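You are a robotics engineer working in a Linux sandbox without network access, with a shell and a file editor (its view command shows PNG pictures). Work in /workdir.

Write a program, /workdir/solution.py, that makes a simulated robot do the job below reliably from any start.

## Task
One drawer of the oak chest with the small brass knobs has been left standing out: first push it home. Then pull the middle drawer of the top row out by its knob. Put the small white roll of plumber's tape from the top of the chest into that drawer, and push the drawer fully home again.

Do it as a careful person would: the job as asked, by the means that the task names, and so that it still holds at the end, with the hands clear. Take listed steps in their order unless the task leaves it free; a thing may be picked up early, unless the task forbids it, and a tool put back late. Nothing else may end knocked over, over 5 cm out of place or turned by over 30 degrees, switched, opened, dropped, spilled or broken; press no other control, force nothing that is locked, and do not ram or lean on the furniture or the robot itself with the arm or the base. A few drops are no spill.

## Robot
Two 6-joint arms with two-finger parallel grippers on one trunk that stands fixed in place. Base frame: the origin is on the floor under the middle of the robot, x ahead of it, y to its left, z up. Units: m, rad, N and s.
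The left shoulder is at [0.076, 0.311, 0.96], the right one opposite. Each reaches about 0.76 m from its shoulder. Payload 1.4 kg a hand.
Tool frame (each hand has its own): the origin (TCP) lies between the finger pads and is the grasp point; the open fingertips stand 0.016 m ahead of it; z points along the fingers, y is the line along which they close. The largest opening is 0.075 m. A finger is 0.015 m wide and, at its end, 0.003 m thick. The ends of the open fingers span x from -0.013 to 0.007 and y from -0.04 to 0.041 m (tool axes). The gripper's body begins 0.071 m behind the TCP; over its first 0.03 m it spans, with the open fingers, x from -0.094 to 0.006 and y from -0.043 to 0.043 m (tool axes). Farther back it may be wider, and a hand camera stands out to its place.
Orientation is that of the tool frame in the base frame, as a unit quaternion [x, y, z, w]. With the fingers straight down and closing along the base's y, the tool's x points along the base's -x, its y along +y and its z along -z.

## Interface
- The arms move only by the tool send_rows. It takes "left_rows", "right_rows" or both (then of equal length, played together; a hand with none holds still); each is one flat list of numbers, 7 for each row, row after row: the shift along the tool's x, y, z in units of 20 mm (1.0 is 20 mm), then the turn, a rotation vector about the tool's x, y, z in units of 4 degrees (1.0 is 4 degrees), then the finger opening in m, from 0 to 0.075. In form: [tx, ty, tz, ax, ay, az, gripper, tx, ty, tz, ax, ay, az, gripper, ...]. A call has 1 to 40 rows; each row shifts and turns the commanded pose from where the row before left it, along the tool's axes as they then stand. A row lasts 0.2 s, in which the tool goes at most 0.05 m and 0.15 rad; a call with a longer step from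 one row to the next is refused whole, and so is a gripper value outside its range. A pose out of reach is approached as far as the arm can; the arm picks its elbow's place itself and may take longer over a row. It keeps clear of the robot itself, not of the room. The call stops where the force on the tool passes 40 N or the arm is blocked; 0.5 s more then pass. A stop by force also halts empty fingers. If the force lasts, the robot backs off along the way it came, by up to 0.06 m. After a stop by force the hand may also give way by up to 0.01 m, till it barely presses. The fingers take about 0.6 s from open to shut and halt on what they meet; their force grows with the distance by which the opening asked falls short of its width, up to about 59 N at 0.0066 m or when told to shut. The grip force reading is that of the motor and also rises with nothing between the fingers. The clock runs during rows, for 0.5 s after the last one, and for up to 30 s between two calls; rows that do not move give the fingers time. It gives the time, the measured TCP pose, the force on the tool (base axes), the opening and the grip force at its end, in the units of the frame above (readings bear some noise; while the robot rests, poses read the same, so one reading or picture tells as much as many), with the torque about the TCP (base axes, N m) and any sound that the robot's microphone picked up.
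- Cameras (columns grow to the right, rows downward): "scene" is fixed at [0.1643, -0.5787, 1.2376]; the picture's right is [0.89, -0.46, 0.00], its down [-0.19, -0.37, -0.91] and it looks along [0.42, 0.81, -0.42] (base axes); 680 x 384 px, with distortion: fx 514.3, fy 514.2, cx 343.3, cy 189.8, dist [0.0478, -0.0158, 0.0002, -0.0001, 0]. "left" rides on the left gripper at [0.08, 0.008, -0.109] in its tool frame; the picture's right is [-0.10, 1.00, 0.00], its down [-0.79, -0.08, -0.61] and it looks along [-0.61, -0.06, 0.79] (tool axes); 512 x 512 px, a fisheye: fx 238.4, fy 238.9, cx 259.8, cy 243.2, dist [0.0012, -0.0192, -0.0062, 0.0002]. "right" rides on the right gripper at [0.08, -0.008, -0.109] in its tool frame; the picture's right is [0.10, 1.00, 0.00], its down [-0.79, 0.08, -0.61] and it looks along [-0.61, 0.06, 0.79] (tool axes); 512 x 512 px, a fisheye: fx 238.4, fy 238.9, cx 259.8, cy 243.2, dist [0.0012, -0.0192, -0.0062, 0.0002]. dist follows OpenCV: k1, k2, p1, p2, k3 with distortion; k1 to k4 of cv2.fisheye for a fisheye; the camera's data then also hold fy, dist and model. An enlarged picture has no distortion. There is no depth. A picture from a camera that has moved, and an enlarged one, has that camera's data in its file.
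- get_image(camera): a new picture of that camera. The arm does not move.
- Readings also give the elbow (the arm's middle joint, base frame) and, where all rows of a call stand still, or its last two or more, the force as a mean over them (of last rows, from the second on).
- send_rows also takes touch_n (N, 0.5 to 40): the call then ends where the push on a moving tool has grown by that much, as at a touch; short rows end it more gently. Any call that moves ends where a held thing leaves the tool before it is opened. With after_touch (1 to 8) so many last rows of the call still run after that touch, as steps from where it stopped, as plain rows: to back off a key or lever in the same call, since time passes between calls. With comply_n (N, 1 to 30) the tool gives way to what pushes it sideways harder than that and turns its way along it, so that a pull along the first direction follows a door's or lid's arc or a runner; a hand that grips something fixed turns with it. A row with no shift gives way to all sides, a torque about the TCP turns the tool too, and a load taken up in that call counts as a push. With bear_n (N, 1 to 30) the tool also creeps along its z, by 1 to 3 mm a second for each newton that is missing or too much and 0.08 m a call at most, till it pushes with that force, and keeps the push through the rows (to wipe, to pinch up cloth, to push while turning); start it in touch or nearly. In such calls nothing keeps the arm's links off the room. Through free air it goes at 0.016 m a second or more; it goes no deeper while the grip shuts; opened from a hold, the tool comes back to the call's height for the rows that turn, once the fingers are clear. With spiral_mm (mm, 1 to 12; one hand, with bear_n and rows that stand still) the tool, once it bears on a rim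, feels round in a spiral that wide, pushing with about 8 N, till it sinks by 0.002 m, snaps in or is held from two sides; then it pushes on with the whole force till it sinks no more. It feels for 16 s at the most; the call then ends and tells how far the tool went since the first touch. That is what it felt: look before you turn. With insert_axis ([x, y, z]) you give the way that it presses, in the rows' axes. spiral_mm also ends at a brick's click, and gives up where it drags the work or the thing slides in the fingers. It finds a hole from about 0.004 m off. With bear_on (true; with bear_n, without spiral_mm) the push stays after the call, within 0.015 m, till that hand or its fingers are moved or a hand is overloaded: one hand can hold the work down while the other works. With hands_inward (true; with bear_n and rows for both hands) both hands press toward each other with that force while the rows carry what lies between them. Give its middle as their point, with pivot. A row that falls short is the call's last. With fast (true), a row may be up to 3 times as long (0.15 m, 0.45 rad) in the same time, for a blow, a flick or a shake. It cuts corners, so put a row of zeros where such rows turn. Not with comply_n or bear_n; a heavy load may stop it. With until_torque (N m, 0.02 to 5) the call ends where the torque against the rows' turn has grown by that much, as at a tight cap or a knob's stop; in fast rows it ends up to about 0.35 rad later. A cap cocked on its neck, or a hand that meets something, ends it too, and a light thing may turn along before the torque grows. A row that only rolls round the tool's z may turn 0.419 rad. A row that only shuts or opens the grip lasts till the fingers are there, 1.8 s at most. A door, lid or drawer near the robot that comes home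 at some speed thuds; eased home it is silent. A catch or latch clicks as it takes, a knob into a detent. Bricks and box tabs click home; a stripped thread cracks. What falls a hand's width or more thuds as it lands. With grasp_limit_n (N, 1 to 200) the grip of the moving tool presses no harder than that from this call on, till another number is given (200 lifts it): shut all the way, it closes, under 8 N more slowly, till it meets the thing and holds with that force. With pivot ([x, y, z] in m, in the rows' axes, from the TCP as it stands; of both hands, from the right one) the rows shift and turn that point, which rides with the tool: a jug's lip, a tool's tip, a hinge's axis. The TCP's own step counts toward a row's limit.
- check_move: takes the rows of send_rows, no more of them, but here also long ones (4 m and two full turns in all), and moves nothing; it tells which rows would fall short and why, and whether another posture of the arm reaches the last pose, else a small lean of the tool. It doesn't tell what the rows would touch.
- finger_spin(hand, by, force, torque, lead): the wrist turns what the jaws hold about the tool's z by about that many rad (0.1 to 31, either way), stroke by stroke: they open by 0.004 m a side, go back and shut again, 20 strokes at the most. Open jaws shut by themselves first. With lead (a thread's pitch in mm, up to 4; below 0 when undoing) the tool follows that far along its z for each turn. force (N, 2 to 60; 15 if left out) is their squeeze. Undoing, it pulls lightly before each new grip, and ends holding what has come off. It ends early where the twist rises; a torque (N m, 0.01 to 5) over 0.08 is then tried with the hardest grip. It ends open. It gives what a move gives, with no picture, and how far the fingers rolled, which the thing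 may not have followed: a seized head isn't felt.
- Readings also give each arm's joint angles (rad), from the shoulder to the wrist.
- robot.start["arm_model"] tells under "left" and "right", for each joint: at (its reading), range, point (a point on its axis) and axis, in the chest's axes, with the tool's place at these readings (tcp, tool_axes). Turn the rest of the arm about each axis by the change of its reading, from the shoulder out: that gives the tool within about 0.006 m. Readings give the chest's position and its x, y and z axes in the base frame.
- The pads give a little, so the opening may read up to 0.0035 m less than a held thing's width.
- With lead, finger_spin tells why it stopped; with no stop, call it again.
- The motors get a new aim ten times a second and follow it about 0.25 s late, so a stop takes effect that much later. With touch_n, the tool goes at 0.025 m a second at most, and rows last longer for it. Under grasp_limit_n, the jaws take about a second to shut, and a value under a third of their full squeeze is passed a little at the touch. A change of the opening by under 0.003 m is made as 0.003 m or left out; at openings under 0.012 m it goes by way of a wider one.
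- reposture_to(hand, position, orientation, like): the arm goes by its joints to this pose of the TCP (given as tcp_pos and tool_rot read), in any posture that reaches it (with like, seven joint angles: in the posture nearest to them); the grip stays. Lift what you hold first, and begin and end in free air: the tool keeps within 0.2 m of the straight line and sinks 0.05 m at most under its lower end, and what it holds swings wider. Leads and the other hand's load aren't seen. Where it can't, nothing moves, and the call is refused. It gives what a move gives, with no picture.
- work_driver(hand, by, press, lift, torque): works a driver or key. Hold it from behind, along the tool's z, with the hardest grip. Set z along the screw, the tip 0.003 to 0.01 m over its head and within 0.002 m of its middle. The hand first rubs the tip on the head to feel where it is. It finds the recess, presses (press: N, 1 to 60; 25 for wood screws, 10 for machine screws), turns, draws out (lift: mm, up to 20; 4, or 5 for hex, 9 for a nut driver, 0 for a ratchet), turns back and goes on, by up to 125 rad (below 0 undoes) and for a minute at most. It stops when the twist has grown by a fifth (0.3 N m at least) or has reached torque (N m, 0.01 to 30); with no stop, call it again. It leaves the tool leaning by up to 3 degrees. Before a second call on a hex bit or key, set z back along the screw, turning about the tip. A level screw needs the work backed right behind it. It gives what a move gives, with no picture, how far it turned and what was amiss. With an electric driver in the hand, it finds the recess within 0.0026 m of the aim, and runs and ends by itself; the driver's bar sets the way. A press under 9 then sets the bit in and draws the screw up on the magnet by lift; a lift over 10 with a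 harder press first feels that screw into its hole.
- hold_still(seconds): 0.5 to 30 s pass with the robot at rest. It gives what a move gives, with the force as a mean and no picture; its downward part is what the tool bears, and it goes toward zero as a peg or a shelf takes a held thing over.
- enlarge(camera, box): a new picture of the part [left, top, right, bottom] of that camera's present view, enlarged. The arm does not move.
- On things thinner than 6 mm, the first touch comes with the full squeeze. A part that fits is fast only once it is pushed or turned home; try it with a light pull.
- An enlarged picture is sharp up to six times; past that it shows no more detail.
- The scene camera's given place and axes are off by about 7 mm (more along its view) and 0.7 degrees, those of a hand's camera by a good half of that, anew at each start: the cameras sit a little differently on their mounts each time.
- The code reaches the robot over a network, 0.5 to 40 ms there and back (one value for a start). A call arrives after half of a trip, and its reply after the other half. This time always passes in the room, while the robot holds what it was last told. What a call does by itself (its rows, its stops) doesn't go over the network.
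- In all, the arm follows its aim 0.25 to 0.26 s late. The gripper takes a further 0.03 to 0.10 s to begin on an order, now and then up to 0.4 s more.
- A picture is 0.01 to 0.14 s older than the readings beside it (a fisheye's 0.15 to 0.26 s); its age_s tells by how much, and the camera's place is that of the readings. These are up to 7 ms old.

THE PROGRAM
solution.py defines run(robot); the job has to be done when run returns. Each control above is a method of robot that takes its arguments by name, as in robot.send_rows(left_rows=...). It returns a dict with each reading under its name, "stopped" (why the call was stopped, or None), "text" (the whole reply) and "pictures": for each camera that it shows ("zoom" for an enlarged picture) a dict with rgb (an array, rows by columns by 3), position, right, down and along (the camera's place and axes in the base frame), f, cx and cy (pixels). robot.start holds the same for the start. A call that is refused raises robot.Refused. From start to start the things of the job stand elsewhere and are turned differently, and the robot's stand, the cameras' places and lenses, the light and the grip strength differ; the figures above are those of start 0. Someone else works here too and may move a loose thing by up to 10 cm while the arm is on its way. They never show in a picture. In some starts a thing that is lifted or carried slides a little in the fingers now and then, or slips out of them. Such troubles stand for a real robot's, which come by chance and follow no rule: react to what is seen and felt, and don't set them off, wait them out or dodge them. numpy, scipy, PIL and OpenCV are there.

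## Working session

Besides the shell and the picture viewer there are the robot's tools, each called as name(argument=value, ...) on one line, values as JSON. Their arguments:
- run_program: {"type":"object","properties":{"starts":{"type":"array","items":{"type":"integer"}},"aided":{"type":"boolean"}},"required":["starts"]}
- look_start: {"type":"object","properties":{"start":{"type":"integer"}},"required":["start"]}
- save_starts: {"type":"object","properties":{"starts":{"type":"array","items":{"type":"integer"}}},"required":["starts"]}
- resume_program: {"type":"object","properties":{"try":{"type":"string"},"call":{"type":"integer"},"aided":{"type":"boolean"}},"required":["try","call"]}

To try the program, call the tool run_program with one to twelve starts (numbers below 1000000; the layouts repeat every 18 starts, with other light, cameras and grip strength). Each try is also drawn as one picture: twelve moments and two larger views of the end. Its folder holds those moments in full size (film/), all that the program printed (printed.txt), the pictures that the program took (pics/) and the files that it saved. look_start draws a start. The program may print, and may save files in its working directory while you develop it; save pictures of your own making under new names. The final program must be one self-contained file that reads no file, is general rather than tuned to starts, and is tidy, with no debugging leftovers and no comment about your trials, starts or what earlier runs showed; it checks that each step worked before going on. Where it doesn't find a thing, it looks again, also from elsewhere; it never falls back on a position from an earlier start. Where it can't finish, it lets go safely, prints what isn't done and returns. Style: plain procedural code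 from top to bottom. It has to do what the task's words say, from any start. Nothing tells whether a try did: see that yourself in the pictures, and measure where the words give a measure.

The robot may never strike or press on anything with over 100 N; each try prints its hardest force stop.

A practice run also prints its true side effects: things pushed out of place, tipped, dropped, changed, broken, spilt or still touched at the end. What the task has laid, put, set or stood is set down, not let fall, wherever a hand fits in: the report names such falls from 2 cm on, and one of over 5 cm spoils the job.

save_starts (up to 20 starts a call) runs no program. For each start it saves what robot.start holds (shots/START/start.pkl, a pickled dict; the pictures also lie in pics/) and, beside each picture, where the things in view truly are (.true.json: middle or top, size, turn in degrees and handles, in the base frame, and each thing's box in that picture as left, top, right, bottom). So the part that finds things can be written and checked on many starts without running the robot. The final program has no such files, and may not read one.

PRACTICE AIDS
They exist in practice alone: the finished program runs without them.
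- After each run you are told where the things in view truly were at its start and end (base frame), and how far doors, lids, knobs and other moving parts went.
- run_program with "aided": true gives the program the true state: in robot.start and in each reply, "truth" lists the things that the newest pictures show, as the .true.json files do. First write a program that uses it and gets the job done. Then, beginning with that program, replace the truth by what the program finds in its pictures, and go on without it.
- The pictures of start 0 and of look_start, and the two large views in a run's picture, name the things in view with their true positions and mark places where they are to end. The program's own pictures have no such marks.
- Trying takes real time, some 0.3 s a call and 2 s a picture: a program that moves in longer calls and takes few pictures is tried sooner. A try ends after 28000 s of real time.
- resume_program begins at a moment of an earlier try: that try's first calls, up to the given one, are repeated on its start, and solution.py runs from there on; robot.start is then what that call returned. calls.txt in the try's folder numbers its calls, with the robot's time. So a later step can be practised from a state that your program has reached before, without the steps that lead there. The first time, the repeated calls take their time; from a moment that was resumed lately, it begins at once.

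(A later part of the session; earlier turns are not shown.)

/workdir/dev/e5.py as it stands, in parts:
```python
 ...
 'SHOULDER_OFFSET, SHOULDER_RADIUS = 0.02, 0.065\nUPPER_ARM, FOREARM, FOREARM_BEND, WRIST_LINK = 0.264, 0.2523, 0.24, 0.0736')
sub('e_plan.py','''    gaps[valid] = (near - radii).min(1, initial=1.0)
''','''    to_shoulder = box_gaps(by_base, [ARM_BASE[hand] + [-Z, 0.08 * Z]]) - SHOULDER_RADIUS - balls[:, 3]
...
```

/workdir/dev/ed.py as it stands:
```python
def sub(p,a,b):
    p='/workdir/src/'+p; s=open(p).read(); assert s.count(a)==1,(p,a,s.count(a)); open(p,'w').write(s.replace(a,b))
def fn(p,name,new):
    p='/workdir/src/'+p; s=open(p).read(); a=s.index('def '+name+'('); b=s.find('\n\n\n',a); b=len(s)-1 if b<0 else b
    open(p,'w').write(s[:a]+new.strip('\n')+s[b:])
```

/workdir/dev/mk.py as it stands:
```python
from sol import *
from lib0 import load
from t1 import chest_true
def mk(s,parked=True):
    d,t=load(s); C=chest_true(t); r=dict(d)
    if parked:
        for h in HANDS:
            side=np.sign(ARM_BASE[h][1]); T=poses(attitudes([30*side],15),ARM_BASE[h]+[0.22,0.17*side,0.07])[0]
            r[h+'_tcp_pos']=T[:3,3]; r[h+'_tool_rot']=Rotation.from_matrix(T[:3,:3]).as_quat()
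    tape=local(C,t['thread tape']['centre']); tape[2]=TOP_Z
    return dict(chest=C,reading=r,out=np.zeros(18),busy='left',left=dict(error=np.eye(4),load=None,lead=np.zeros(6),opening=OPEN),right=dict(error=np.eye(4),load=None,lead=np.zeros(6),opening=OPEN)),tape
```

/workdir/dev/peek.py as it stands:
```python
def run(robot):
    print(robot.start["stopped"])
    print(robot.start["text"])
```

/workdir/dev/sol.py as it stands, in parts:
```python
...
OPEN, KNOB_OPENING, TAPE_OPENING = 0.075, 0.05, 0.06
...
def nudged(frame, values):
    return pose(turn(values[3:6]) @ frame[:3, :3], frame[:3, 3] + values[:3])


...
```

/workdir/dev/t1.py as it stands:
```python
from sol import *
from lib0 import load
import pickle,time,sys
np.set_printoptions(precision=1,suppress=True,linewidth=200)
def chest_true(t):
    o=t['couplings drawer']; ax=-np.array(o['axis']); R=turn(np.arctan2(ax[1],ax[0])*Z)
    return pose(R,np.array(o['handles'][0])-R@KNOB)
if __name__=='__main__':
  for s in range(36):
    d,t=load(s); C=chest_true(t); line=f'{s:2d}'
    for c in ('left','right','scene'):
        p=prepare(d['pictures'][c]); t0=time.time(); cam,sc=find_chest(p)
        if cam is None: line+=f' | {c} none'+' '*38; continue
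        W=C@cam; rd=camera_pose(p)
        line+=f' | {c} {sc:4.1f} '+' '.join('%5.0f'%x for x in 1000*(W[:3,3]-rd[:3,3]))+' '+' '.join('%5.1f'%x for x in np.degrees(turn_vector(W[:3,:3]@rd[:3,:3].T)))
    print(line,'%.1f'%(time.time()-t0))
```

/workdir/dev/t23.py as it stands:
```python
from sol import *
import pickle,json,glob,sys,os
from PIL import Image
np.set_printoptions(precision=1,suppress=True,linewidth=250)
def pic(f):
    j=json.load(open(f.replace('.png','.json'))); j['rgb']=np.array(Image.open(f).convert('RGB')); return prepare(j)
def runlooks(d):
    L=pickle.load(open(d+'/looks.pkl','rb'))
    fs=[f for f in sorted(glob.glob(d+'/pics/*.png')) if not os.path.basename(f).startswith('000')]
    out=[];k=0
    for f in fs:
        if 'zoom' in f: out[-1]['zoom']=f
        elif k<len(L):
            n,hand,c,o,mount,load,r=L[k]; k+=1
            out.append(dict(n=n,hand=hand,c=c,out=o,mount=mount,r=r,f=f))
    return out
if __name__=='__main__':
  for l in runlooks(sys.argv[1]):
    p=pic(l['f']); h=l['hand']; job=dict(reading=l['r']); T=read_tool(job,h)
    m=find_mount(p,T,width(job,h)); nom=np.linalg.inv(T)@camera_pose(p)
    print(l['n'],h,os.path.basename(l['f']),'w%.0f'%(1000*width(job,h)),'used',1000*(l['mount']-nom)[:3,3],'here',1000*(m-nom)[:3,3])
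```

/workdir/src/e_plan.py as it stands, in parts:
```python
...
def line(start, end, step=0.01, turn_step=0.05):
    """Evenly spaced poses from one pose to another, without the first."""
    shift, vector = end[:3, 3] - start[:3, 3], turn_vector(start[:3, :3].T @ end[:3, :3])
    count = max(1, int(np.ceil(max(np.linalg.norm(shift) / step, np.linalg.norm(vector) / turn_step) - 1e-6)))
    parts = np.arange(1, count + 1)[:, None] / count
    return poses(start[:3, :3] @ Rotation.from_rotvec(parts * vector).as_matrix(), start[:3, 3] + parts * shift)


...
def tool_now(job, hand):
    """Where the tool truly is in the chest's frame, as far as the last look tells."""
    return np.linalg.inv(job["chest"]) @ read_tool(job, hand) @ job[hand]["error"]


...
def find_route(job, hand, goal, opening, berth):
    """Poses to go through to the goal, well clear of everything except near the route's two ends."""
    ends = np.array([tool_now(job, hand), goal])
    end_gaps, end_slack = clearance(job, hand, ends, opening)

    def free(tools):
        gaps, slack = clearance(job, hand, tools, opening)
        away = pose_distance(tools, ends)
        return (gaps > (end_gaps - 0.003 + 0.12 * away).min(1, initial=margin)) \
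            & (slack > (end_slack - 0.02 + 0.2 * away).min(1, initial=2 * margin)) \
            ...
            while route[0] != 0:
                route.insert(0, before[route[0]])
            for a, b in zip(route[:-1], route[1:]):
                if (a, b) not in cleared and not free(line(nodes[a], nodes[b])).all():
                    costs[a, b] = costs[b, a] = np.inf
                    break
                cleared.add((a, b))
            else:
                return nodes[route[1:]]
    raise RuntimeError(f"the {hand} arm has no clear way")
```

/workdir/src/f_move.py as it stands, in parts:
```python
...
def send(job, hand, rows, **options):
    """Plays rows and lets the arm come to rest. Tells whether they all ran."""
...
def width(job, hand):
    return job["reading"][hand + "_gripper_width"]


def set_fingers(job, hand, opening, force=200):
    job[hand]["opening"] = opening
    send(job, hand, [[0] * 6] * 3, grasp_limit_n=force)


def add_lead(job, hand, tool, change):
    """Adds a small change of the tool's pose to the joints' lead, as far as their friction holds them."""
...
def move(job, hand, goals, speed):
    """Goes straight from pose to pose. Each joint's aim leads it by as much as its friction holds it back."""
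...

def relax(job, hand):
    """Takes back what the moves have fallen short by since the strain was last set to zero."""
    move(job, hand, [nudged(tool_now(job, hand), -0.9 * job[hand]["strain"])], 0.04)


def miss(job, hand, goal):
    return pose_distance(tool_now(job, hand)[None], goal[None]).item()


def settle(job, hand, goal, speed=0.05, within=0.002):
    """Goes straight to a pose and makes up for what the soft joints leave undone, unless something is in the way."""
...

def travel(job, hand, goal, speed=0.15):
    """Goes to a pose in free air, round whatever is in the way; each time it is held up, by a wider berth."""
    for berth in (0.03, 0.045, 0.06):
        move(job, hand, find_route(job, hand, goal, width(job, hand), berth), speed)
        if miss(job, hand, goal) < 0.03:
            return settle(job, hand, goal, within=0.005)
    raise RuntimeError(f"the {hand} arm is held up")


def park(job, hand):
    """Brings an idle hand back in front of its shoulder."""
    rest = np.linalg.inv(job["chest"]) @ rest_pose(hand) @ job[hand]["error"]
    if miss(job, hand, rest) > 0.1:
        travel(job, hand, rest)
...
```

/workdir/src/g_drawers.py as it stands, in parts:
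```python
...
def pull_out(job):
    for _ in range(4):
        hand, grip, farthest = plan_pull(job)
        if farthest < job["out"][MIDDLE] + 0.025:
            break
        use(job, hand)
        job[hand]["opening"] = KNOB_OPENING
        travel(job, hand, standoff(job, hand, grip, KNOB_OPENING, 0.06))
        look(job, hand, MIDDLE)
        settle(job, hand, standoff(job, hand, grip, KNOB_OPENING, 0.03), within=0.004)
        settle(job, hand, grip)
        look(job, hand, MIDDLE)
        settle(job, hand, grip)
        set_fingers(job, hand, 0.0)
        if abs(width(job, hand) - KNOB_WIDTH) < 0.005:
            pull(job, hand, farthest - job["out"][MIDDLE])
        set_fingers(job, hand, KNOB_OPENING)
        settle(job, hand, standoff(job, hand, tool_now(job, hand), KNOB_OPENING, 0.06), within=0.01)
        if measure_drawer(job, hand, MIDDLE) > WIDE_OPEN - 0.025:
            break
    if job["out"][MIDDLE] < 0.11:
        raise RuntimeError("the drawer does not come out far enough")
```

resume_program(try="024_start109", call=116, aided=true)

```text
start 109: the program ran to its end; ended at 203 s after 0 calls; force stops 0; side effects: none; picture: runs/030_start109/film.png
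truly, at the start (base frame, m): elbows drawer middle [0.439, 0.117, 0.765], slid to 0.12 (shut 0.0, open 0.2); couplings drawer middle [0.559, -0.1, 0.765], slid to 0.0 (shut 0.0, open 0.2); thread tape middle [0.558, 0.065, 0.866], turned 154.0 degrees; copper elbow middle [0.389, 0.181, 0.744], turned -83.0 degrees; copper elbow middle [0.395, 0.124, 0.744], turned -98.0 degrees; copper elbow middle [0.393, 0.072, 0.744], turned -84.0 degrees; copper elbow middle [0.467, 0.122, 0.744], turned -95.0 degrees; copper elbow middle [0.467, 0.181, 0.744], turned -105.0 degrees
truly, at the end (base frame, m): elbows drawer middle [0.559, 0.117, 0.765], slid to -0.0 (shut 0.0, open 0.2); couplings drawer middle [0.559, -0.1, 0.765], slid to -0.0 (shut 0.0, open 0.2); pipe caps drawer middle [0.559, -0.317, 0.765], slid to 0.0 (shut 0.0, open 0.2); brackets drawer middle [0.559, -0.317, 0.655], slid to 0.0 (shut 0.0, open 0.2)
truly, parts that move: elbows drawer slides from 0 (shut) to 200 (open) mm: 120 at the start, -0 to 120 on the way, -0 at the end; couplings drawer slides from 0 (shut) to 200 (open) mm: 0 at the start, 0 to 0 on the way, -0 at the end; knobs drawer slides from 0 (shut) to 200 (open) mm: 0 at the start, 0 to 0 on the way, 0 at the end; hinges drawer slides from 0 (shut) to 200 (open) mm: 0 at the start, 0 to 0 on the way, 0 at the end; sinkers drawer slides from 0 (shut) to 200 (open) mm: 0 at the start, 0 to 0 on the way, 0 at the end; bobbers drawer slides from 0 (shut) to 200 (open) mm: 0 at the start, 0 to 0 on the way, 0 at the end; pipe caps drawer slides from 0 (shut) to 200 (open) mm: 0 at the start, 0 to 0 on the way, 0 at the end; brackets drawer slides from 0 (shut) to 200 (open) mm: 0 at the start, 0 to 0 on the way, 0 at the end
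None
time_s: 202.9
left_tcp_pos: [0.28, 0.4414, 1.0232]
left_tool_rot: [-0.245, 0.96, 0.053, 0.127]
left_contact_force: [2.3, 0.4, 2.6]
left_mean force: [2.17, 0.81, 1.8]
left_wrist_torque: [-0.04, 0.04, -0.04]
left_gripper_width: 0.0749
left_gripper_force: 0.0
left_joint angles: [-0.546, -0.115, 0.0, 1.751, 1.229, 1.597, -0.049]
left_elbow: [0.0509, 0.295, 1.222]
right_tcp_pos: [0.3074, -0.4297, 0.9911]
right_tool_rot: [0.21, 0.966, 0.001, 0.152]
right_contact_force: [-3.2, 2.1, -2.8]
right_mean force: [-3.23, 1.93, -3.21]
right_wrist_torque: [0.0, -0.08, 0.05]
right_gripper_width: 0.0
right_gripper_force: 34.7
right_joint angles: [-0.525, -0.073, 0.0, 1.843, 1.082, 1.477, -0.084]
right_elbow: [0.0601, -0.2999, 1.2228]
right joints allow a turn about the tool's z of: [2.269, -2.094]
chest position: [-0.0, -0.0, 0.9599]
chest axes: [[1.0, 0.0, 0.0], [0.0, 1.0, 0.0], [0.0, 0.0, 1.0]]
```

```bash
cd /workdir && cat > solution.py <<'EOF'
def run(robot):
    s = robot.start
    print("STOPPED", s["stopped"], s.get("time_s"))
    for h in ("left", "right"):
        print(h, s.get(h + "_tcp_pos"), s.get(h + "_contact_force"))
    print([l for l in s["text"].split("\n") if not l.startswith(("left", "right", "chest", "time", "truth"))])
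EOF
cp solution.py dev/peek.py; ls runs/024_start109/film runs/024_start109/pics | head -80
```

```text
runs/024_start109/film:
00_0s.png
01_17s.png
02_30s.png
03_49s.png
04_66s.png
05_86s.png
06_97s.png
07_118s.png
08_135s.png
09_160s.png
10_180s.png
11_202s.png

runs/024_start109/pics:
000_left.json
000_left.png
000_right.json
000_right.png
000_scene.json
000_scene.png
004_right.json
004_right.png
005_right.json
005_right.png
009_right.json
009_right.png
023_right.json
023_right.png
027_right.json
027_right.png
030_right.json
030_right.png
039_right.json
039_right.png
043_right.json
043_right.png
048_right.json
048_right.png
058_right.json
058_right.png
062_right.json
062_right.png
063_right.json
063_right.png
067_right.json
067_right.png
068_zoom.json
068_zoom.png
072_left.json
072_left.png
076_left.json
076_left.png
077_zoom.json
077_zoom.png
079_left.json
079_left.png
080_zoom.json
080_zoom.png
114_left.json
114_left.png
115_zoom.json
115_zoom.png
121_right.json
121_right.png
126_right.json
126_right.png
141_right.json
141_right.png
```

resume_program(try="024_start109", call=43)

```text
start 109: the program ran to its end; ended at 75 s after 0 calls; force stops 0; side effects: oak chest couplings is still touched; picture: runs/031_start109/film.png
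truly, at the start (base frame, m): elbows drawer middle [0.439, 0.117, 0.765], slid to 0.12 (shut 0.0, open 0.2); couplings drawer middle [0.559, -0.1, 0.765], slid to 0.0 (shut 0.0, open 0.2); thread tape middle [0.558, 0.065, 0.866], turned 154.0 degrees; copper elbow middle [0.389, 0.181, 0.744], turned -83.0 degrees; copper elbow middle [0.395, 0.124, 0.744], turned -98.0 degrees; copper elbow middle [0.393, 0.072, 0.744], turned -84.0 degrees; copper elbow middle [0.467, 0.122, 0.744], turned -95.0 degrees; copper elbow middle [0.467, 0.181, 0.744], turned -105.0 degrees
truly, at the end (base frame, m): elbows drawer middle [0.559, 0.117, 0.765], slid to -0.0 (shut 0.0, open 0.2); couplings drawer middle [0.414, -0.1, 0.765], slid to 0.1444 (shut 0.0, open 0.2); thread tape middle [0.558, 0.065, 0.866], turned 154.0 degrees; copper coupling middle [0.35, -0.083, 0.751], turned -98.0 degrees; copper coupling middle [0.355, -0.115, 0.751], turned -83.0 degrees; copper coupling middle [0.352, -0.05, 0.751], turned -87.0 degrees; copper coupling middle [0.36, -0.147, 0.751], turned -95.0 degrees; copper coupling middle [0.354, -0.021, 0.751], turned -102.0 degrees; knobs drawer middle [0.559, -0.1, 0.655], slid to 0.0 (shut 0.0, open 0.2); pipe caps drawer middle [0.559, -0.317, 0.765], slid to 0.0 (shut 0.0, open 0.2); sinkers drawer middle [0.559, -0.1, 0.545], slid to 0.0 (shut 0.0, open 0.2); brackets drawer middle [0.559, -0.317, 0.655], slid to 0.0 (shut 0.0, open 0.2); hinges drawer middle [0.559, 0.117, 0.655], slid to 0.0 (shut 0.0, open 0.2); bobbers drawer middle [0.559, 0.117, 0.545], slid to 0.0 (shut 0.0, open 0.2); old keys drawer middle [0.559, -0.1, 0.435], slid to 0.0 (shut 0.0, open 0.2)
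truly, parts that move: elbows drawer slides from 0 (shut) to 200 (open) mm: 120 at the start, -0 to 120 on the way, -0 at the end; couplings drawer slides from 0 (shut) to 200 (open) mm: 0 at the start, 0 to 144.4 on the way, 144.4 at the end; knobs drawer slides from 0 (shut) to 200 (open) mm: 0 at the start, 0 to 0 on the way, 0 at the end; pipe caps drawer slides from 0 (shut) to 200 (open) mm: 0 at the start, 0 to 0 on the way, 0 at the end; sinkers drawer slides from 0 (shut) to 200 (open) mm: 0 at the start, 0 to 0 on the way, 0 at the end; brackets drawer slides from 0 (shut) to 200 (open) mm: 0 at the start, 0 to 0 on the way, 0 at the end; hinges drawer slides from 0 (shut) to 200 (open) mm: 0 at the start, 0 to 0 on the way, 0 at the end; bobbers drawer slides from 0 (shut) to 200 (open) mm: 0 at the start, 0 to 0 on the way, 0 at the end
STOPPED None 74.9
left [0.2809, 0.4309, 1.0294] [-0.4, -1.3, -0.2]
right [0.28, -0.0963, 0.765] [1.6, 2.8, 1.0]
[]
```

resume_program(try="024_start109", call=45)

```text
start 109: the program ran to its end; ended at 79 s after 0 calls; force stops 0; side effects: none; picture: runs/032_start109/film.png
truly, at the start (base frame, m): elbows drawer middle [0.439, 0.117, 0.765], slid to 0.12 (shut 0.0, open 0.2); couplings drawer middle [0.559, -0.1, 0.765], slid to 0.0 (shut 0.0, open 0.2); thread tape middle [0.558, 0.065, 0.866], turned 154.0 degrees; copper elbow middle [0.389, 0.181, 0.744], turned -83.0 degrees; copper elbow middle [0.395, 0.124, 0.744], turned -98.0 degrees; copper elbow middle [0.393, 0.072, 0.744], turned -84.0 degrees; copper elbow middle [0.467, 0.122, 0.744], turned -95.0 degrees; copper elbow middle [0.467, 0.181, 0.744], turned -105.0 degrees
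truly, at the end (base frame, m): elbows drawer middle [0.559, 0.117, 0.765], slid to -0.0 (shut 0.0, open 0.2); couplings drawer middle [0.414, -0.1, 0.765], slid to 0.1444 (shut 0.0, open 0.2); thread tape middle [0.558, 0.065, 0.866], turned 154.0 degrees; couplings drawer compartment top [0.461, -0.1, 0.736], turned -90.0 degrees; copper coupling middle [0.35, -0.083, 0.751], turned -98.0 degrees; copper coupling middle [0.352, -0.05, 0.751], turned -87.0 degrees; copper coupling middle [0.355, -0.115, 0.751], turned -83.0 degrees; copper coupling middle [0.354, -0.021, 0.751], turned -102.0 degrees; copper coupling middle [0.36, -0.147, 0.751], turned -95.0 degrees; knobs drawer middle [0.559, -0.1, 0.655], slid to 0.0 (shut 0.0, open 0.2); hinges drawer middle [0.559, 0.117, 0.655], slid to 0.0 (shut 0.0, open 0.2); pipe caps drawer middle [0.559, -0.317, 0.765], slid to 0.0 (shut 0.0, open 0.2); sinkers drawer middle [0.559, -0.1, 0.545], slid to 0.0 (shut 0.0, open 0.2); brackets drawer middle [0.559, -0.317, 0.655], slid to 0.0 (shut 0.0, open 0.2); bobbers drawer middle [0.559, 0.117, 0.545], slid to 0.0 (shut 0.0, open 0.2)
truly, parts that move: elbows drawer slides from 0 (shut) to 200 (open) mm: 120 at the start, -0 to 120 on the way, -0 at the end; couplings drawer slides from 0 (shut) to 200 (open) mm: 0 at the start, 0 to 144.4 on the way, 144.4 at the end; knobs drawer slides from 0 (shut) to 200 (open) mm: 0 at the start, 0 to 0 on the way, 0 at the end; pipe caps drawer slides from 0 (shut) to 200 (open) mm: 0 at the start, 0 to 0 on the way, 0 at the end; sinkers drawer slides from 0 (shut) to 200 (open) mm: 0 at the start, 0 to 0 on the way, 0 at the end; brackets drawer slides from 0 (shut) to 200 (open) mm: 0 at the start, 0 to 0 on the way, 0 at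 the end; hinges drawer slides from 0 (shut) to 200 (open) mm: 0 at the start, 0 to 0 on the way, 0 at the end; bobbers drawer slides from 0 (shut) to 200 (open) mm: 0 at the start, 0 to 0 on the way, 0 at the end
STOPPED None 78.8
left [0.2809, 0.4309, 1.0294] [-0.4, -1.3, -0.2]
right [0.2771, -0.0667, 0.8149] [0.3, 0.1, -2.3]
[]
```

resume_program(try="024_start109", call=85)

```text
start 109: the program ran to its end; ended at 143 s after 0 calls; force stops 0; side effects: thread tape is still touched; picture: runs/033_start109/film.png
truly, at the start (base frame, m): elbows drawer middle [0.439, 0.117, 0.765], slid to 0.12 (shut 0.0, open 0.2); couplings drawer middle [0.559, -0.1, 0.765], slid to 0.0 (shut 0.0, open 0.2); thread tape middle [0.558, 0.065, 0.866], turned 154.0 degrees; copper elbow middle [0.389, 0.181, 0.744], turned -83.0 degrees; copper elbow middle [0.395, 0.124, 0.744], turned -98.0 degrees; copper elbow middle [0.393, 0.072, 0.744], turned -84.0 degrees; copper elbow middle [0.467, 0.122, 0.744], turned -95.0 degrees; copper elbow middle [0.467, 0.181, 0.744], turned -105.0 degrees
truly, at the end (base frame, m): elbows drawer middle [0.559, 0.117, 0.765], slid to -0.0 (shut 0.0, open 0.2); couplings drawer middle [0.414, -0.1, 0.765], slid to 0.1444 (shut 0.0, open 0.2); thread tape middle [0.406, -0.08, 0.747], turned 172.0 degrees; couplings drawer compartment top [0.461, -0.1, 0.736], turned -90.0 degrees; copper coupling middle [0.355, -0.115, 0.751], turned -83.0 degrees; copper coupling middle [0.352, -0.05, 0.751], turned -87.0 degrees; copper coupling middle [0.354, -0.021, 0.751], turned -102.0 degrees; copper coupling middle [0.36, -0.147, 0.751], turned -95.0 degrees; knobs drawer middle [0.559, -0.1, 0.655], slid to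 0.0 (shut 0.0, open 0.2); sinkers drawer middle [0.559, -0.1, 0.545], slid to 0.0 (shut 0.0, open 0.2); hinges drawer middle [0.559, 0.117, 0.655], slid to 0.0 (shut 0.0, open 0.2); pipe caps drawer middle [0.559, -0.317, 0.765], slid to 0.0 (shut 0.0, open 0.2); brackets drawer middle [0.559, -0.317, 0.655], slid to 0.0 (shut 0.0, open 0.2); bobbers drawer middle [0.559, 0.117, 0.545], slid to 0.0 (shut 0.0, open 0.2); line drawer middle [0.559, -0.317, 0.545], slid to 0.0 (shut 0.0, open 0.2); old keys drawer middle [0.559, -0.1, 0.435], slid to 0.0 (shut 0.0, open 0.2)
truly, parts that move: elbows drawer slides from 0 (shut) to 200 (open) mm: 120 at the start, -0 to 120 on the way, -0 at the end; couplings drawer slides from 0 (shut) to 200 (open) mm: 0 at the start, 0 to 144.4 on the way, 144.4 at the end; pipe caps drawer slides from 0 (shut) to 200 (open) mm: 0 at the start, 0 to 0 on the way, 0 at the end; knobs drawer slides from 0 (shut) to 200 (open) mm: 0 at the start, 0 to 0 on the way, 0 at the end; hinges drawer slides from 0 (shut) to 200 (open) mm: 0 at the start, 0 to 0 on the way, 0 at the end; brackets drawer slides from 0 (shut) to 200 (open) mm: 0 at the start, 0 to 0 on the way, 0 at the end; bobbers drawer slides from 0 (shut) to 200 (open) mm: 0 at the start, 0 to 0 on the way, 0 at the end; sinkers drawer slides from 0 (shut) to 200 (open) mm: 0 at the start, 0 to 0 on the way, 0 at the end
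STOPPED None 143.3
left [0.3986, -0.0909, 0.7621] [-4.3, 4.8, 8.2]
right [0.2796, -0.4298, 1.0308] [-1.9, 1.9, -2.4]
[]
```

resume_program(try="024_start109", call=40)

```text
start 109: the program ran to its end; ended at 70 s after 0 calls; force stops 0; side effects: oak chest couplings is still touched; picture: runs/034_start109/film.png
truly, at the start (base frame, m): elbows drawer middle [0.439, 0.117, 0.765], slid to 0.12 (shut 0.0, open 0.2); couplings drawer middle [0.559, -0.1, 0.765], slid to 0.0 (shut 0.0, open 0.2); thread tape middle [0.558, 0.065, 0.866], turned 154.0 degrees; copper elbow middle [0.389, 0.181, 0.744], turned -83.0 degrees; copper elbow middle [0.395, 0.124, 0.744], turned -98.0 degrees; copper elbow middle [0.393, 0.072, 0.744], turned -84.0 degrees; copper elbow middle [0.467, 0.122, 0.744], turned -95.0 degrees; copper elbow middle [0.467, 0.181, 0.744], turned -105.0 degrees
truly, at the end (base frame, m): elbows drawer middle [0.559, 0.117, 0.765], slid to -0.0 (shut 0.0, open 0.2); couplings drawer middle [0.432, -0.1, 0.765], slid to 0.1263 (shut 0.0, open 0.2); thread tape middle [0.558, 0.065, 0.866], turned 154.0 degrees; copper coupling middle [0.368, -0.083, 0.751], turned -98.0 degrees; copper coupling middle [0.373, -0.115, 0.751], turned -83.0 degrees; copper coupling middle [0.37, -0.05, 0.751], turned -87.0 degrees; copper coupling middle [0.378, -0.147, 0.751], turned -95.0 degrees; copper coupling middle [0.372, -0.021, 0.751], turned -102.0 degrees; copper elbow middle [0.516, 0.072, 0.744], turned -84.0 degrees; knobs drawer middle [0.559, -0.1, 0.655], slid to 0.0 (shut 0.0, open 0.2); copper elbow middle [0.517, 0.124, 0.744], turned -98.0 degrees; pipe caps drawer middle [0.559, -0.317, 0.765], slid to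 0.0 (shut 0.0, open 0.2); sinkers drawer middle [0.559, -0.1, 0.545], slid to 0.0 (shut 0.0, open 0.2); copper elbow middle [0.511, 0.181, 0.744], turned -83.0 degrees; brackets drawer middle [0.559, -0.317, 0.655], slid to 0.0 (shut 0.0, open 0.2); copper elbow middle [0.589, 0.122, 0.744], turned -95.0 degrees
truly, parts that move: elbows drawer slides from 0 (shut) to 200 (open) mm: 120 at the start, -0 to 120 on the way, -0 at the end; couplings drawer slides from 0 (shut) to 200 (open) mm: 0 at the start, 0 to 126.3 on the way, 126.3 at the end; pipe caps drawer slides from 0 (shut) to 200 (open) mm: 0 at the start, 0 to 0 on the way, 0 at the end; knobs drawer slides from 0 (shut) to 200 (open) mm: 0 at the start, 0 to 0 on the way, 0 at the end; hinges drawer slides from 0 (shut) to 200 (open) mm: 0 at the start, 0 to 0 on the way, 0 at the end; bobbers drawer slides from 0 (shut) to 200 (open) mm: 0 at the start, 0 to 0 on the way, 0 at the end; sinkers drawer slides from 0 (shut) to 200 (open) mm: 0 at the start, 0 to 0 on the way, 0 at the end; corks drawer slides from 0 (shut) to 200 (open) mm: 0 at the start, 0 to 0 on the way, 0 at the end
STOPPED None 69.7
left [0.2809, 0.4309, 1.0294] [-0.4, -1.3, -0.2]
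right [0.2965, -0.0958, 0.7647] [7.5, 1.5, -2.8]
[]
```

resume_program(try="024_start109", call=32)

```text
start 109: the program ran to its end; ended at 60 s after 0 calls; force stops 0; side effects: none; picture: runs/035_start109/film.png
truly, at the start (base frame, m): elbows drawer middle [0.439, 0.117, 0.765], slid to 0.12 (shut 0.0, open 0.2); couplings drawer middle [0.559, -0.1, 0.765], slid to 0.0 (shut 0.0, open 0.2); thread tape middle [0.558, 0.065, 0.866], turned 154.0 degrees; copper elbow middle [0.389, 0.181, 0.744], turned -83.0 degrees; copper elbow middle [0.395, 0.124, 0.744], turned -98.0 degrees; copper elbow middle [0.393, 0.072, 0.744], turned -84.0 degrees; copper elbow middle [0.467, 0.122, 0.744], turned -95.0 degrees; copper elbow middle [0.467, 0.181, 0.744], turned -105.0 degrees
truly, at the end (base frame, m): elbows drawer middle [0.559, 0.117, 0.765], slid to -0.0 (shut 0.0, open 0.2); couplings drawer middle [0.466, -0.1, 0.765], slid to 0.0925 (shut 0.0, open 0.2); thread tape middle [0.558, 0.065, 0.866], turned 154.0 degrees; copper coupling middle [0.402, -0.083, 0.751], turned -98.0 degrees; copper coupling middle [0.404, -0.05, 0.751], turned -87.0 degrees; copper coupling middle [0.406, -0.115, 0.751], turned -83.0 degrees; copper coupling middle [0.406, -0.021, 0.751], turned -102.0 degrees; copper coupling middle [0.412, -0.147, 0.751], turned -95.0 degrees; copper elbow middle [0.516, 0.072, 0.744], turned -84.0 degrees; knobs drawer middle [0.559, -0.1, 0.655], slid to 0.0 (shut 0.0, open 0.2); copper elbow middle [0.517, 0.124, 0.744], turned -98.0 degrees; copper elbow middle [0.511, 0.181, 0.744], turned -83.0 degrees; copper elbow middle [0.589, 0.122, 0.744], turned -95.0 degrees; pipe caps drawer middle [0.559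, -0.317, 0.765], slid to 0.0 (shut 0.0, open 0.2); sinkers drawer middle [0.559, -0.1, 0.545], slid to 0.0 (shut 0.0, open 0.2); brackets drawer middle [0.559, -0.317, 0.655], slid to 0.0 (shut 0.0, open 0.2)
truly, parts that move: elbows drawer slides from 0 (shut) to 200 (open) mm: 120 at the start, -0 to 120 on the way, -0 at the end; couplings drawer slides from 0 (shut) to 200 (open) mm: 0 at the start, 0 to 92.5 on the way, 92.5 at the end; pipe caps drawer slides from 0 (shut) to 200 (open) mm: 0 at the start, 0 to 0 on the way, 0 at the end; knobs drawer slides from 0 (shut) to 200 (open) mm: 0 at the start, 0 to 0 on the way, 0 at the end; hinges drawer slides from 0 (shut) to 200 (open) mm: 0 at the start, 0 to 0 on the way, 0 at the end; bobbers drawer slides from 0 (shut) to 200 (open) mm: 0 at the start, 0 to 0 on the way, 0 at the end; sinkers drawer slides from 0 (shut) to 200 (open) mm: 0 at the start, 0 to 0 on the way, 0 at the end; corks drawer slides from 0 (shut) to 200 (open) mm: 0 at the start, 0 to 0 on the way, 0 at the end
STOPPED None 59.8
left [0.2809, 0.4309, 1.0294] [-0.4, -1.3, -0.2]
right [0.2846, -0.0698, 0.7872] [-1.8, -3.4, 0.9]
[]
```

resume_program(try="024_start109", call=39)

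```text
start 109: the program ran to its end; ended at 68 s after 0 calls; force stops 0; side effects: oak chest couplings is still touched; picture: runs/036_start109/film.png
truly, at the start (base frame, m): elbows drawer middle [0.439, 0.117, 0.765], slid to 0.12 (shut 0.0, open 0.2); couplings drawer middle [0.559, -0.1, 0.765], slid to 0.0 (shut 0.0, open 0.2); thread tape middle [0.558, 0.065, 0.866], turned 154.0 degrees; copper elbow middle [0.389, 0.181, 0.744], turned -83.0 degrees; copper elbow middle [0.395, 0.124, 0.744], turned -98.0 degrees; copper elbow middle [0.393, 0.072, 0.744], turned -84.0 degrees; copper elbow middle [0.467, 0.122, 0.744], turned -95.0 degrees; copper elbow middle [0.467, 0.181, 0.744], turned -105.0 degrees
truly, at the end (base frame, m): elbows drawer middle [0.559, 0.117, 0.765], slid to -0.0 (shut 0.0, open 0.2); couplings drawer middle [0.466, -0.1, 0.765], slid to 0.0925 (shut 0.0, open 0.2); thread tape middle [0.558, 0.065, 0.866], turned 154.0 degrees; copper coupling middle [0.402, -0.083, 0.751], turned -98.0 degrees; copper coupling middle [0.406, -0.115, 0.751], turned -83.0 degrees; copper coupling middle [0.404, -0.05, 0.751], turned -87.0 degrees; copper coupling middle [0.412, -0.147, 0.751], turned -95.0 degrees; copper coupling middle [0.406, -0.021, 0.751], turned -102.0 degrees; knobs drawer middle [0.559, -0.1, 0.655], slid to 0.0 (shut 0.0, open 0.2); pipe caps drawer middle [0.559, -0.317, 0.765], slid to 0.0 (shut 0.0, open 0.2); sinkers drawer middle [0.559, -0.1, 0.545], slid to 0.0 (shut 0.0, open 0.2); brackets drawer middle [0.559, -0.317, 0.655], slid to 0.0 (shut 0.0, open 0.2); hinges drawer middle [0.559, 0.117, 0.655], slid to 0.0 (shut 0.0, open 0.2); line drawer middle [0.559, -0.317, 0.545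], slid to 0.0 (shut 0.0, open 0.2); bobbers drawer middle [0.559, 0.117, 0.545], slid to 0.0 (shut 0.0, open 0.2); old keys drawer middle [0.559, -0.1, 0.435], slid to 0.0 (shut 0.0, open 0.2)
truly, parts that move: elbows drawer slides from 0 (shut) to 200 (open) mm: 120 at the start, -0 to 120 on the way, -0 at the end; couplings drawer slides from 0 (shut) to 200 (open) mm: 0 at the start, 0 to 92.5 on the way, 92.5 at the end; knobs drawer slides from 0 (shut) to 200 (open) mm: 0 at the start, 0 to 0 on the way, 0 at the end; hinges drawer slides from 0 (shut) to 200 (open) mm: 0 at the start, 0 to 0 on the way, 0 at the end; pipe caps drawer slides from 0 (shut) to 200 (open) mm: 0 at the start, 0 to 0 on the way, 0 at the end; sinkers drawer slides from 0 (shut) to 200 (open) mm: 0 at the start, 0 to 0 on the way, 0 at the end; brackets drawer slides from 0 (shut) to 200 (open) mm: 0 at the start, 0 to 0 on the way, 0 at the end; bobbers drawer slides from 0 (shut) to 200 (open) mm: 0 at the start, 0 to 0 on the way, 0 at the end
STOPPED None 67.6
left [0.2809, 0.4309, 1.0294] [-0.4, -1.3, -0.2]
right [0.3339, -0.0979, 0.7651] [-1.2, -0.5, 1.2]
[]
```

resume_program(try="024_start109", call=42)

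```text
start 109: the program ran to its end; ended at 73 s after 0 calls; force stops 0; side effects: oak chest couplings is still touched; picture: runs/037_start109/film.png
truly, at the start (base frame, m): elbows drawer middle [0.439, 0.117, 0.765], slid to 0.12 (shut 0.0, open 0.2); couplings drawer middle [0.559, -0.1, 0.765], slid to 0.0 (shut 0.0, open 0.2); thread tape middle [0.558, 0.065, 0.866], turned 154.0 degrees; copper elbow middle [0.389, 0.181, 0.744], turned -83.0 degrees; copper elbow middle [0.395, 0.124, 0.744], turned -98.0 degrees; copper elbow middle [0.393, 0.072, 0.744], turned -84.0 degrees; copper elbow middle [0.467, 0.122, 0.744], turned -95.0 degrees; copper elbow middle [0.467, 0.181, 0.744], turned -105.0 degrees
truly, at the end (base frame, m): elbows drawer middle [0.559, 0.117, 0.765], slid to -0.0 (shut 0.0, open 0.2); couplings drawer middle [0.414, -0.1, 0.765], slid to 0.1444 (shut 0.0, open 0.2); thread tape middle [0.558, 0.065, 0.866], turned 154.0 degrees; copper coupling middle [0.35, -0.083, 0.751], turned -98.0 degrees; copper coupling middle [0.355, -0.115, 0.751], turned -83.0 degrees; copper coupling middle [0.352, -0.05, 0.751], turned -87.0 degrees; copper coupling middle [0.36, -0.147, 0.751], turned -95.0 degrees; copper coupling middle [0.354, -0.021, 0.751], turned -102.0 degrees; knobs drawer middle [0.559, -0.1, 0.655], slid to 0.0 (shut 0.0, open 0.2); pipe caps drawer middle [0.559, -0.317, 0.765], slid to 0.0 (shut 0.0, open 0.2); sinkers drawer middle [0.559, -0.1, 0.545], slid to 0.0 (shut 0.0, open 0.2); brackets drawer middle [0.559, -0.317, 0.655], slid to 0.0 (shut 0.0, open 0.2); hinges drawer middle [0.559, 0.117, 0.655], slid to 0.0 (shut 0.0, open 0.2); bobbers drawer middle [0.559, 0.117, 0.545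], slid to 0.0 (shut 0.0, open 0.2); old keys drawer middle [0.559, -0.1, 0.435], slid to 0.0 (shut 0.0, open 0.2)
truly, parts that move: elbows drawer slides from 0 (shut) to 200 (open) mm: 120 at the start, -0 to 120 on the way, -0 at the end; couplings drawer slides from 0 (shut) to 200 (open) mm: 0 at the start, 0 to 144.4 on the way, 144.4 at the end; knobs drawer slides from 0 (shut) to 200 (open) mm: 0 at the start, 0 to 0 on the way, 0 at the end; pipe caps drawer slides from 0 (shut) to 200 (open) mm: 0 at the start, 0 to 0 on the way, 0 at the end; sinkers drawer slides from 0 (shut) to 200 (open) mm: 0 at the start, 0 to 0 on the way, 0 at the end; brackets drawer slides from 0 (shut) to 200 (open) mm: 0 at the start, 0 to 0 on the way, 0 at the end; hinges drawer slides from 0 (shut) to 200 (open) mm: 0 at the start, 0 to 0 on the way, 0 at the end; bobbers drawer slides from 0 (shut) to 200 (open) mm: 0 at the start, 0 to 0 on the way, 0 at the end
STOPPED None 73.2
left [0.2809, 0.4309, 1.0294] [-0.4, -1.3, -0.2]
right [0.2781, -0.0959, 0.7649] [4.8, -1.5, -1.4]
[]
```

resume_program(try="024_start109", call=99)

```text
start 109: the program ran to its end; ended at 167 s after 0 calls; force stops 1, the hardest at 40 N; side effects: none; picture: runs/038_start109/film.png
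truly, at the start (base frame, m): elbows drawer middle [0.439, 0.117, 0.765], slid to 0.12 (shut 0.0, open 0.2); couplings drawer middle [0.559, -0.1, 0.765], slid to 0.0 (shut 0.0, open 0.2); thread tape middle [0.558, 0.065, 0.866], turned 154.0 degrees; copper elbow middle [0.389, 0.181, 0.744], turned -83.0 degrees; copper elbow middle [0.395, 0.124, 0.744], turned -98.0 degrees; copper elbow middle [0.393, 0.072, 0.744], turned -84.0 degrees; copper elbow middle [0.467, 0.122, 0.744], turned -95.0 degrees; copper elbow middle [0.467, 0.181, 0.744], turned -105.0 degrees
truly, at the end (base frame, m): elbows drawer middle [0.559, 0.117, 0.765], slid to -0.0 (shut 0.0, open 0.2); couplings drawer middle [0.415, -0.1, 0.765], slid to 0.1432 (shut 0.0, open 0.2); thread tape middle [0.406, -0.077, 0.742], turned 172.0 degrees; couplings drawer compartment top [0.462, -0.1, 0.736], turned -90.0 degrees; copper coupling middle [0.353, -0.05, 0.751], turned -87.0 degrees; copper coupling middle [0.355, -0.021, 0.751], turned -102.0 degrees; copper elbow middle [0.516, 0.072, 0.744], turned -84.0 degrees; copper elbow middle [0.517, 0.124, 0.744], turned -98.0 degrees; copper elbow middle [0.511, 0.181, 0.744], turned -83.0 degrees; knobs drawer middle [0.559, -0.1, 0.655], slid to 0.0 (shut 0.0, open 0.2); copper elbow middle [0.589, 0.122, 0.744], turned -95.0 degrees; hinges drawer middle [0.559, 0.117, 0.655], slid to 0.0 (shut 0.0, open 0.2); copper elbow middle [0.589, 0.181, 0.744], turned -105.0 degrees; pipe caps drawer middle [0.559, -0.317, 0.765], slid to 0.0 (shut 0.0, open 0.2); sinkers drawer middle [0.559, -0.1, 0.545], slid to 0.0 (shut 0.0, open 0.2); brackets drawer middle [0.559, -0.317, 0.655], slid to 0.0 (shut 0.0, open 0.2)
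truly, parts that move: elbows drawer slides from 0 (shut) to 200 (open) mm: 120 at the start, -0 to 120 on the way, -0 at the end; couplings drawer slides from 0 (shut) to 200 (open) mm: 0 at the start, 0 to 144.4 on the way, 143.2 at the end; pipe caps drawer slides from 0 (shut) to 200 (open) mm: 0 at the start, 0 to 0 on the way, 0 at the end; knobs drawer slides from 0 (shut) to 200 (open) mm: 0 at the start, 0 to 0 on the way, 0 at the end; hinges drawer slides from 0 (shut) to 200 (open) mm: 0 at the start, 0 to 0 on the way, 0 at the end; bobbers drawer slides from 0 (shut) to 200 (open) mm: 0 at the start, 0 to 0 on the way, 0 at the end; sinkers drawer slides from 0 (shut) to 200 (open) mm: 0 at the start, 0 to 0 on the way, 0 at the end; corks drawer slides from 0 (shut) to 200 (open) mm: 0 at the start, 0 to 0 on the way, 0 at the end
STOPPED stopped in row 10 (right hand): the force on the tool passed its limit at 40 N (the readings are from after the stop); the commanded pose is now the measured one 167.1
left [0.2805, 0.4402, 1.0233] [0.2, -0.4, 0.6]
right [0.2944, -0.0353, 0.8456] [0.8, 2.0, -2.5]
['stops so far: 1, the hardest at 40 N', 'stopped in row 10 (right hand): the force on the tool passed its limit at 40 N (the readings are from after the stop); the commanded pose is now the measured one']
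```

```bash
cd /workdir && cp final_v1.py solution.py && ls dev && ls runs/025_start109 && grep -n "opening\"\] = " src/*.py && sed -n 1,60p dev/t_plan.py 2>/dev/null
```

```text
a.png
b.png
brief.sh
build.sh
cams.pkl
dbg.sh
debug.py
det1.py
dragtest.py
drop.py
e1.py
e2.py
e3.py
e4.py
e5.py
e6.py
e7.py
e8.py
e9.py
ed.py
err.pkl
h.png
kin0.py
lib0.py
mk.py
mkprobe.py
ov.py
peek.py
probe.py
probe2.py
probe3.py
rp.py
sc0.png
sc1.png
sc2.png
show.sh
sol.py
sol_old.py
startcams.pkl
t1.py
t10.py
t11.py
t12.py
t13.py
t14.py
t15.py
t16.py
t17.py
t18.py
t19.py
t2.py
t20.py
t21.py
t22.py
t23.py
t24.py
t25.py
t26.py
t27.py
t28.py
t29.out
t29.pkl
t29.py
t3.py
t30.py
t31.out
t31.pkl
t31.py
t32.py
t33.py
t34.py
t35.py
t36.py
t37.py
t38.py
t39.py
t4.py
t40.py
t41.py
t42.py
t43.py
t44.py
t45.py
t46.py
t47.py
t5.py
t6.py
t7.py
t8.py
t9.py
zooms.py
calls.txt
debug.txt
film
film.png
looks.pkl
pics
printed.txt
solution.py
src/f_move.py:118:    job[hand]["opening"] = opening
src/g_drawers.py:94:        job[hand]["opening"] = 0.0
src/g_drawers.py:156:        job[hand]["opening"] = KNOB_OPENING
src/h_tape.py:25:        job[hand]["opening"] = OPEN
src/h_tape.py:97:    job[hand]["opening"] = OPEN
```

```bash
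cd /workdir/dev && grep -l "plan_push" t*.py; sed -n 1,50p t47.py; echo ------; sed -n 1,50p t31.py; nproc
```

```text
t16.py
t41.py
t44.py
from mk import *
import time
def dist(job,p): return min(np.linalg.norm((carry(job['chest'],p)-ARM_BASE[h])[:2]) for h in HANDS)
for s in (11,6):
  job,tape=mk(s); job['out'][1]=0.185; job['busy']='right'
  for dx in np.arange(-0.02,0.05,0.005):
    p=tape+dx*X; t0=time.time()
    try: h,T,sh=plan_drag(job,p); g,sl=clearance(job,h,T[None],0,True); print('%.3f'%dist(job,p),h,np.degrees(np.arccos(-T[2,2])).round(),np.degrees(np.arcsin(T[2,1])).round(),np.round(1000*(carry(T,FINGERTIP)-p)),round(1000*g[0]),sl.round(2),np.round(1000*sh),'%.1f s'%(time.time()-t0))
    except RuntimeError: print('%.3f'%dist(job,p),'X')
------
# gather well-labelled looks with refitted free poses
from t23 import *
from multiprocessing import Pool
from lib0 import load
from t1 import chest_true
def one(run):
    s=int(run.split('start')[1]); C=chest_true(load(s%18)[1]); res=[]; L=runlooks(run); last=None
    mounts={l['hand']:l['mount'] for l in L}
    for l in L:
        h=l['hand']; r=l['r']; T=read_tool(dict(reading=r),h)
        if last is not None and np.abs(T-last).max()<0.002: continue
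        last=T; p=pic(l['f']); out=l['out'].copy(); out[:2]=-10
        if (label_support(p,l['c'],out)>0.6).sum()<3: continue
        c,_=fit_labels(p,l['c'],out,l['c'],np.repeat([0.03,0.1],3)); sup=(label_support(p,c,out)>0.6)
        if sup.sum()>=4 and sup.reshape(6,3).any(0).sum()>=2:
            res.append(dict(n=l['n'],h=h,T=T,W=C@c@np.linalg.inv(mounts[h]),q=np.array(r[h+'_joint angles'])[[0,1,3,4,5,6]],F=np.r_[r[h+'_contact_force'],r[h+'_wrist_torque']],k=sup.sum(),M=mounts[h]))
    return run,res
if __name__=='__main__':
    runs=[r for r in sorted(glob.glob('../runs/01[1-9]_*')) if os.path.exists(r+'/looks.pkl')]
    with Pool(2) as P: R=dict(P.map(one,runs))
    pickle.dump(R,open('t31.pkl','wb'))
    for run,res in R.items():
        print(run)
        for d in res:
            J=joint_slopes(d['h'],d['T']); e=pose_miss(d['W'],d['T'],1)
            print('  ',d['n'],d['h'][0],d['k'],'q',d['q'],'dq',np.degrees(np.linalg.solve(J,e)),'tau',J.T@d['F'])
2
```

```bash
cd /workdir/dev && cat mk.py && cat t44.py && cat > /tmp/e.py <<'EOF'
import sys; sys.path.insert(0,'/workdir/dev')
from ed import *
# fingers first
sub('g_drawers.py','        job[hand]["opening"] = 0.0\n','        set_fingers(job, hand, 0.0)\n')
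sub('g_drawers.py','        job[hand]["opening"] = KNOB_OPENING\n','        set_fingers(job, hand, KNOB_OPENING)\n')
sub('h_tape.py','        job[hand]["opening"] = OPEN\n        for picture','        set_fingers(job, hand, OPEN)\n        for picture')
sub('h_tape.py','    job[hand]["opening"] = OPEN\n    back','    set_fingers(job, hand, OPEN)\n    back')
fn('f_move.py','set_fingers','''
def set_fingers(job, hand, opening, force=200):
    job[hand]["opening"] = opening
    if abs(width(job, hand) - opening) > 0.003:
        send(job, hand, [[0] * 6] * 3, grasp_limit_n=force)
''')
sub('e_plan.py','return nodes[route[1:]]','return nodes[route]')
sub('e_plan.py','''"""Poses to go through to the goal, well clear of everything except near the route's two ends."""''','''"""Poses from the present one to the goal, by a way that is well clear of everything except near its two ends."""''')
fn('f_move.py','travel','''
def travel(job, hand, goal, speed=0.15):
    """Goes to a pose in free air, round whatever is in the way; each time it is held up, by a wider berth.

    Each leg starts from a fresh reading, so that the soft joints' errors do not add up. The last bit goes slowly."""
    for berth in (0.03, 0.045, 0.06):
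        route = find_route(job, hand, goal, width(job, hand), berth)
        route[-1] = line(goal, route[-2], 0.04, 0.3)[0]
        legs = np.concatenate([line(start, end, 0.2, 0.8) for start, end in zip(route[:-1], route[1:])])
        if all(move(job, hand, [tool], speed) and miss(job, hand, tool) < 0.03 for tool in legs):
            return settle(job, hand, goal, within=0.005)
    raise RuntimeError(f"the {hand} arm is held up")
''')
fn('f_move.py','relax','''
def relax(job, hand):
    """Takes back what the moves have fallen short by since the strain was last set to zero, till the force is gone."""
    step = -0.3 * job[hand]["strain"]
    for _ in range(3):
        if job["reading"][hand + "_contact_force"] @ job["chest"][:3, :3] @ step[:3] > 0:
            move(job, hand, [nudged(tool_now(job, hand), step)], 0.04)
''')
EOF
python3 /tmp/e.py && grep -n "def plan_push" -A 50 ../src/g_drawers.py
```

```text
from sol import *
from lib0 import load
from t1 import chest_true
def mk(s,parked=True):
    d,t=load(s); C=chest_true(t); r=dict(d)
    if parked:
        for h in HANDS:
            side=np.sign(ARM_BASE[h][1]); T=poses(attitudes([30*side],15),ARM_BASE[h]+[0.22,0.17*side,0.07])[0]
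            r[h+'_tcp_pos']=T[:3,3]; r[h+'_tool_rot']=Rotation.from_matrix(T[:3,:3]).as_quat()
    tape=local(C,t['thread tape']['centre']); tape[2]=TOP_Z
    return dict(chest=C,reading=r,out=np.zeros(18),busy='left',left=dict(error=np.eye(4),load=None,lead=np.zeros(6),opening=OPEN),right=dict(error=np.eye(4),load=None,lead=np.zeros(6),opening=OPEN)),tape
import re,glob,subprocess
for d in sorted(glob.glob('../runs/018_*')+glob.glob('../runs/020_*')):
    t=subprocess.run(['sh','show.sh',d],capture_output=True,text=True).stdout
    for part in t.split('-> plan_push')[1:]:
        last=float(re.findall(r'<\[(-?[\d.]+)',part)[1]); part=part.split('measure_drawer'); o=[]
        for l in part[0].split('\n'):
            m=re.match(r' #\d+ [\d.]+ [lr] (\d+) <\[(-?[\d.]+).*F\[(-?[\d.]+)',l)
            if m and float(m.group(2))-last>-11: o.append('%.1f%s(%s)'%(float(m.group(2))-last,'T' if 'thud' in l else '',m.group(3)))
        print(d[8:],' '.join(o),part[1][:7] if len(part)>1 else '')
61:def plan_push(job, drawer):
62-    """A hand, and its first and last pose for a push with shut fingers on the face beside the knob."""
63-    heading, first, last, side, height = grid(np.arange(-60, 61, 15), np.arange(20, 71, 10), np.arange(40, 71, 10),
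64-                                              (-0.06, 0.06), (0.785, 0.805))
65-    stages = []
66-    for part in (0, 0.25, 0.5, 0.75, 1):
67-        out = (1 - part) * job["out"][drawer]
68-        places = DRAWER_AT[drawer] + np.column_stack([0 * side - out, side, height])
69-        axes = attitudes(heading, first + part * (last - first))
70-        stages.append((with_out(job, drawer, out), poses(axes, places, FINGER_FRONT)))
71-    liking = 1 - 0.002 * (np.abs(heading) + np.abs(last - first) + 0.5 * np.abs(last - 60)) - 3 * (height - 0.785)
72-    hand, best, merit = best_hand(job, {name: ease(name, stages, 0.0) * liking for name in HANDS})
73-    if merit <= 0:
74-        raise RuntimeError("the drawer is out of reach")
75-    return hand, stages[0][1][best], stages[-1][1][best]
76-
77-
78-def ease_home(job, hand, last, firmness):
79-    """Pushes on in slow, small steps till so many of them in a row have brought the fingers no farther."""
80-    stalls = 0
81-    for _ in range(12 + firmness):
82-        before = (tool_now(job, hand) - last)[0, 3]
83-        pushed = move(job, hand, [shifted(last, (before + 0.006) * X)], 0.005)
84-        after = (tool_now(job, hand) - last)[0, 3]
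85-        stalls = stalls + 1 if after - before < 0.002 and after > -0.002 else 0
86-        if stalls == firmness or not pushed:
87-            break
88-
89-
90-def push_home(job, drawer):
91-    for firmness in (1, 2, 3, 5):
92-        hand, first, last = plan_push(job, drawer)
93-        use(job, hand)
94-        set_fingers(job, hand, 0.0)
95-        first, nearly = shifted(first, -0.008 * X), shifted(last, -0.008 * X)
96-        travel(job, hand, standoff(job, hand, first, 0.0, 0.04))
97-        look(job, hand, drawer)
98-        settle(job, hand, first, within=0.005)
99-        job[hand]["strain"] = np.zeros(6)
100-        for tool in line(first, nearly, 0.05, 0.3):
101-            move(job, hand, [tool], 0.04)
102-        move(job, hand, [nearly], 0.015)
103-        ease_home(job, hand, last, firmness)
104-        job["out"][drawer] = max((last - tool_now(job, hand))[0, 3], 0.0)
105-        relax(job, hand)
106-        settle(job, hand, standoff(job, hand, tool_now(job, hand), 0.0, 0.07), 0.1, within=0.01)
107-        if measure_drawer(job, hand, drawer) < 0.0015:
108-            return
109-    raise RuntimeError("the drawer does not go home")
110-
111-
```

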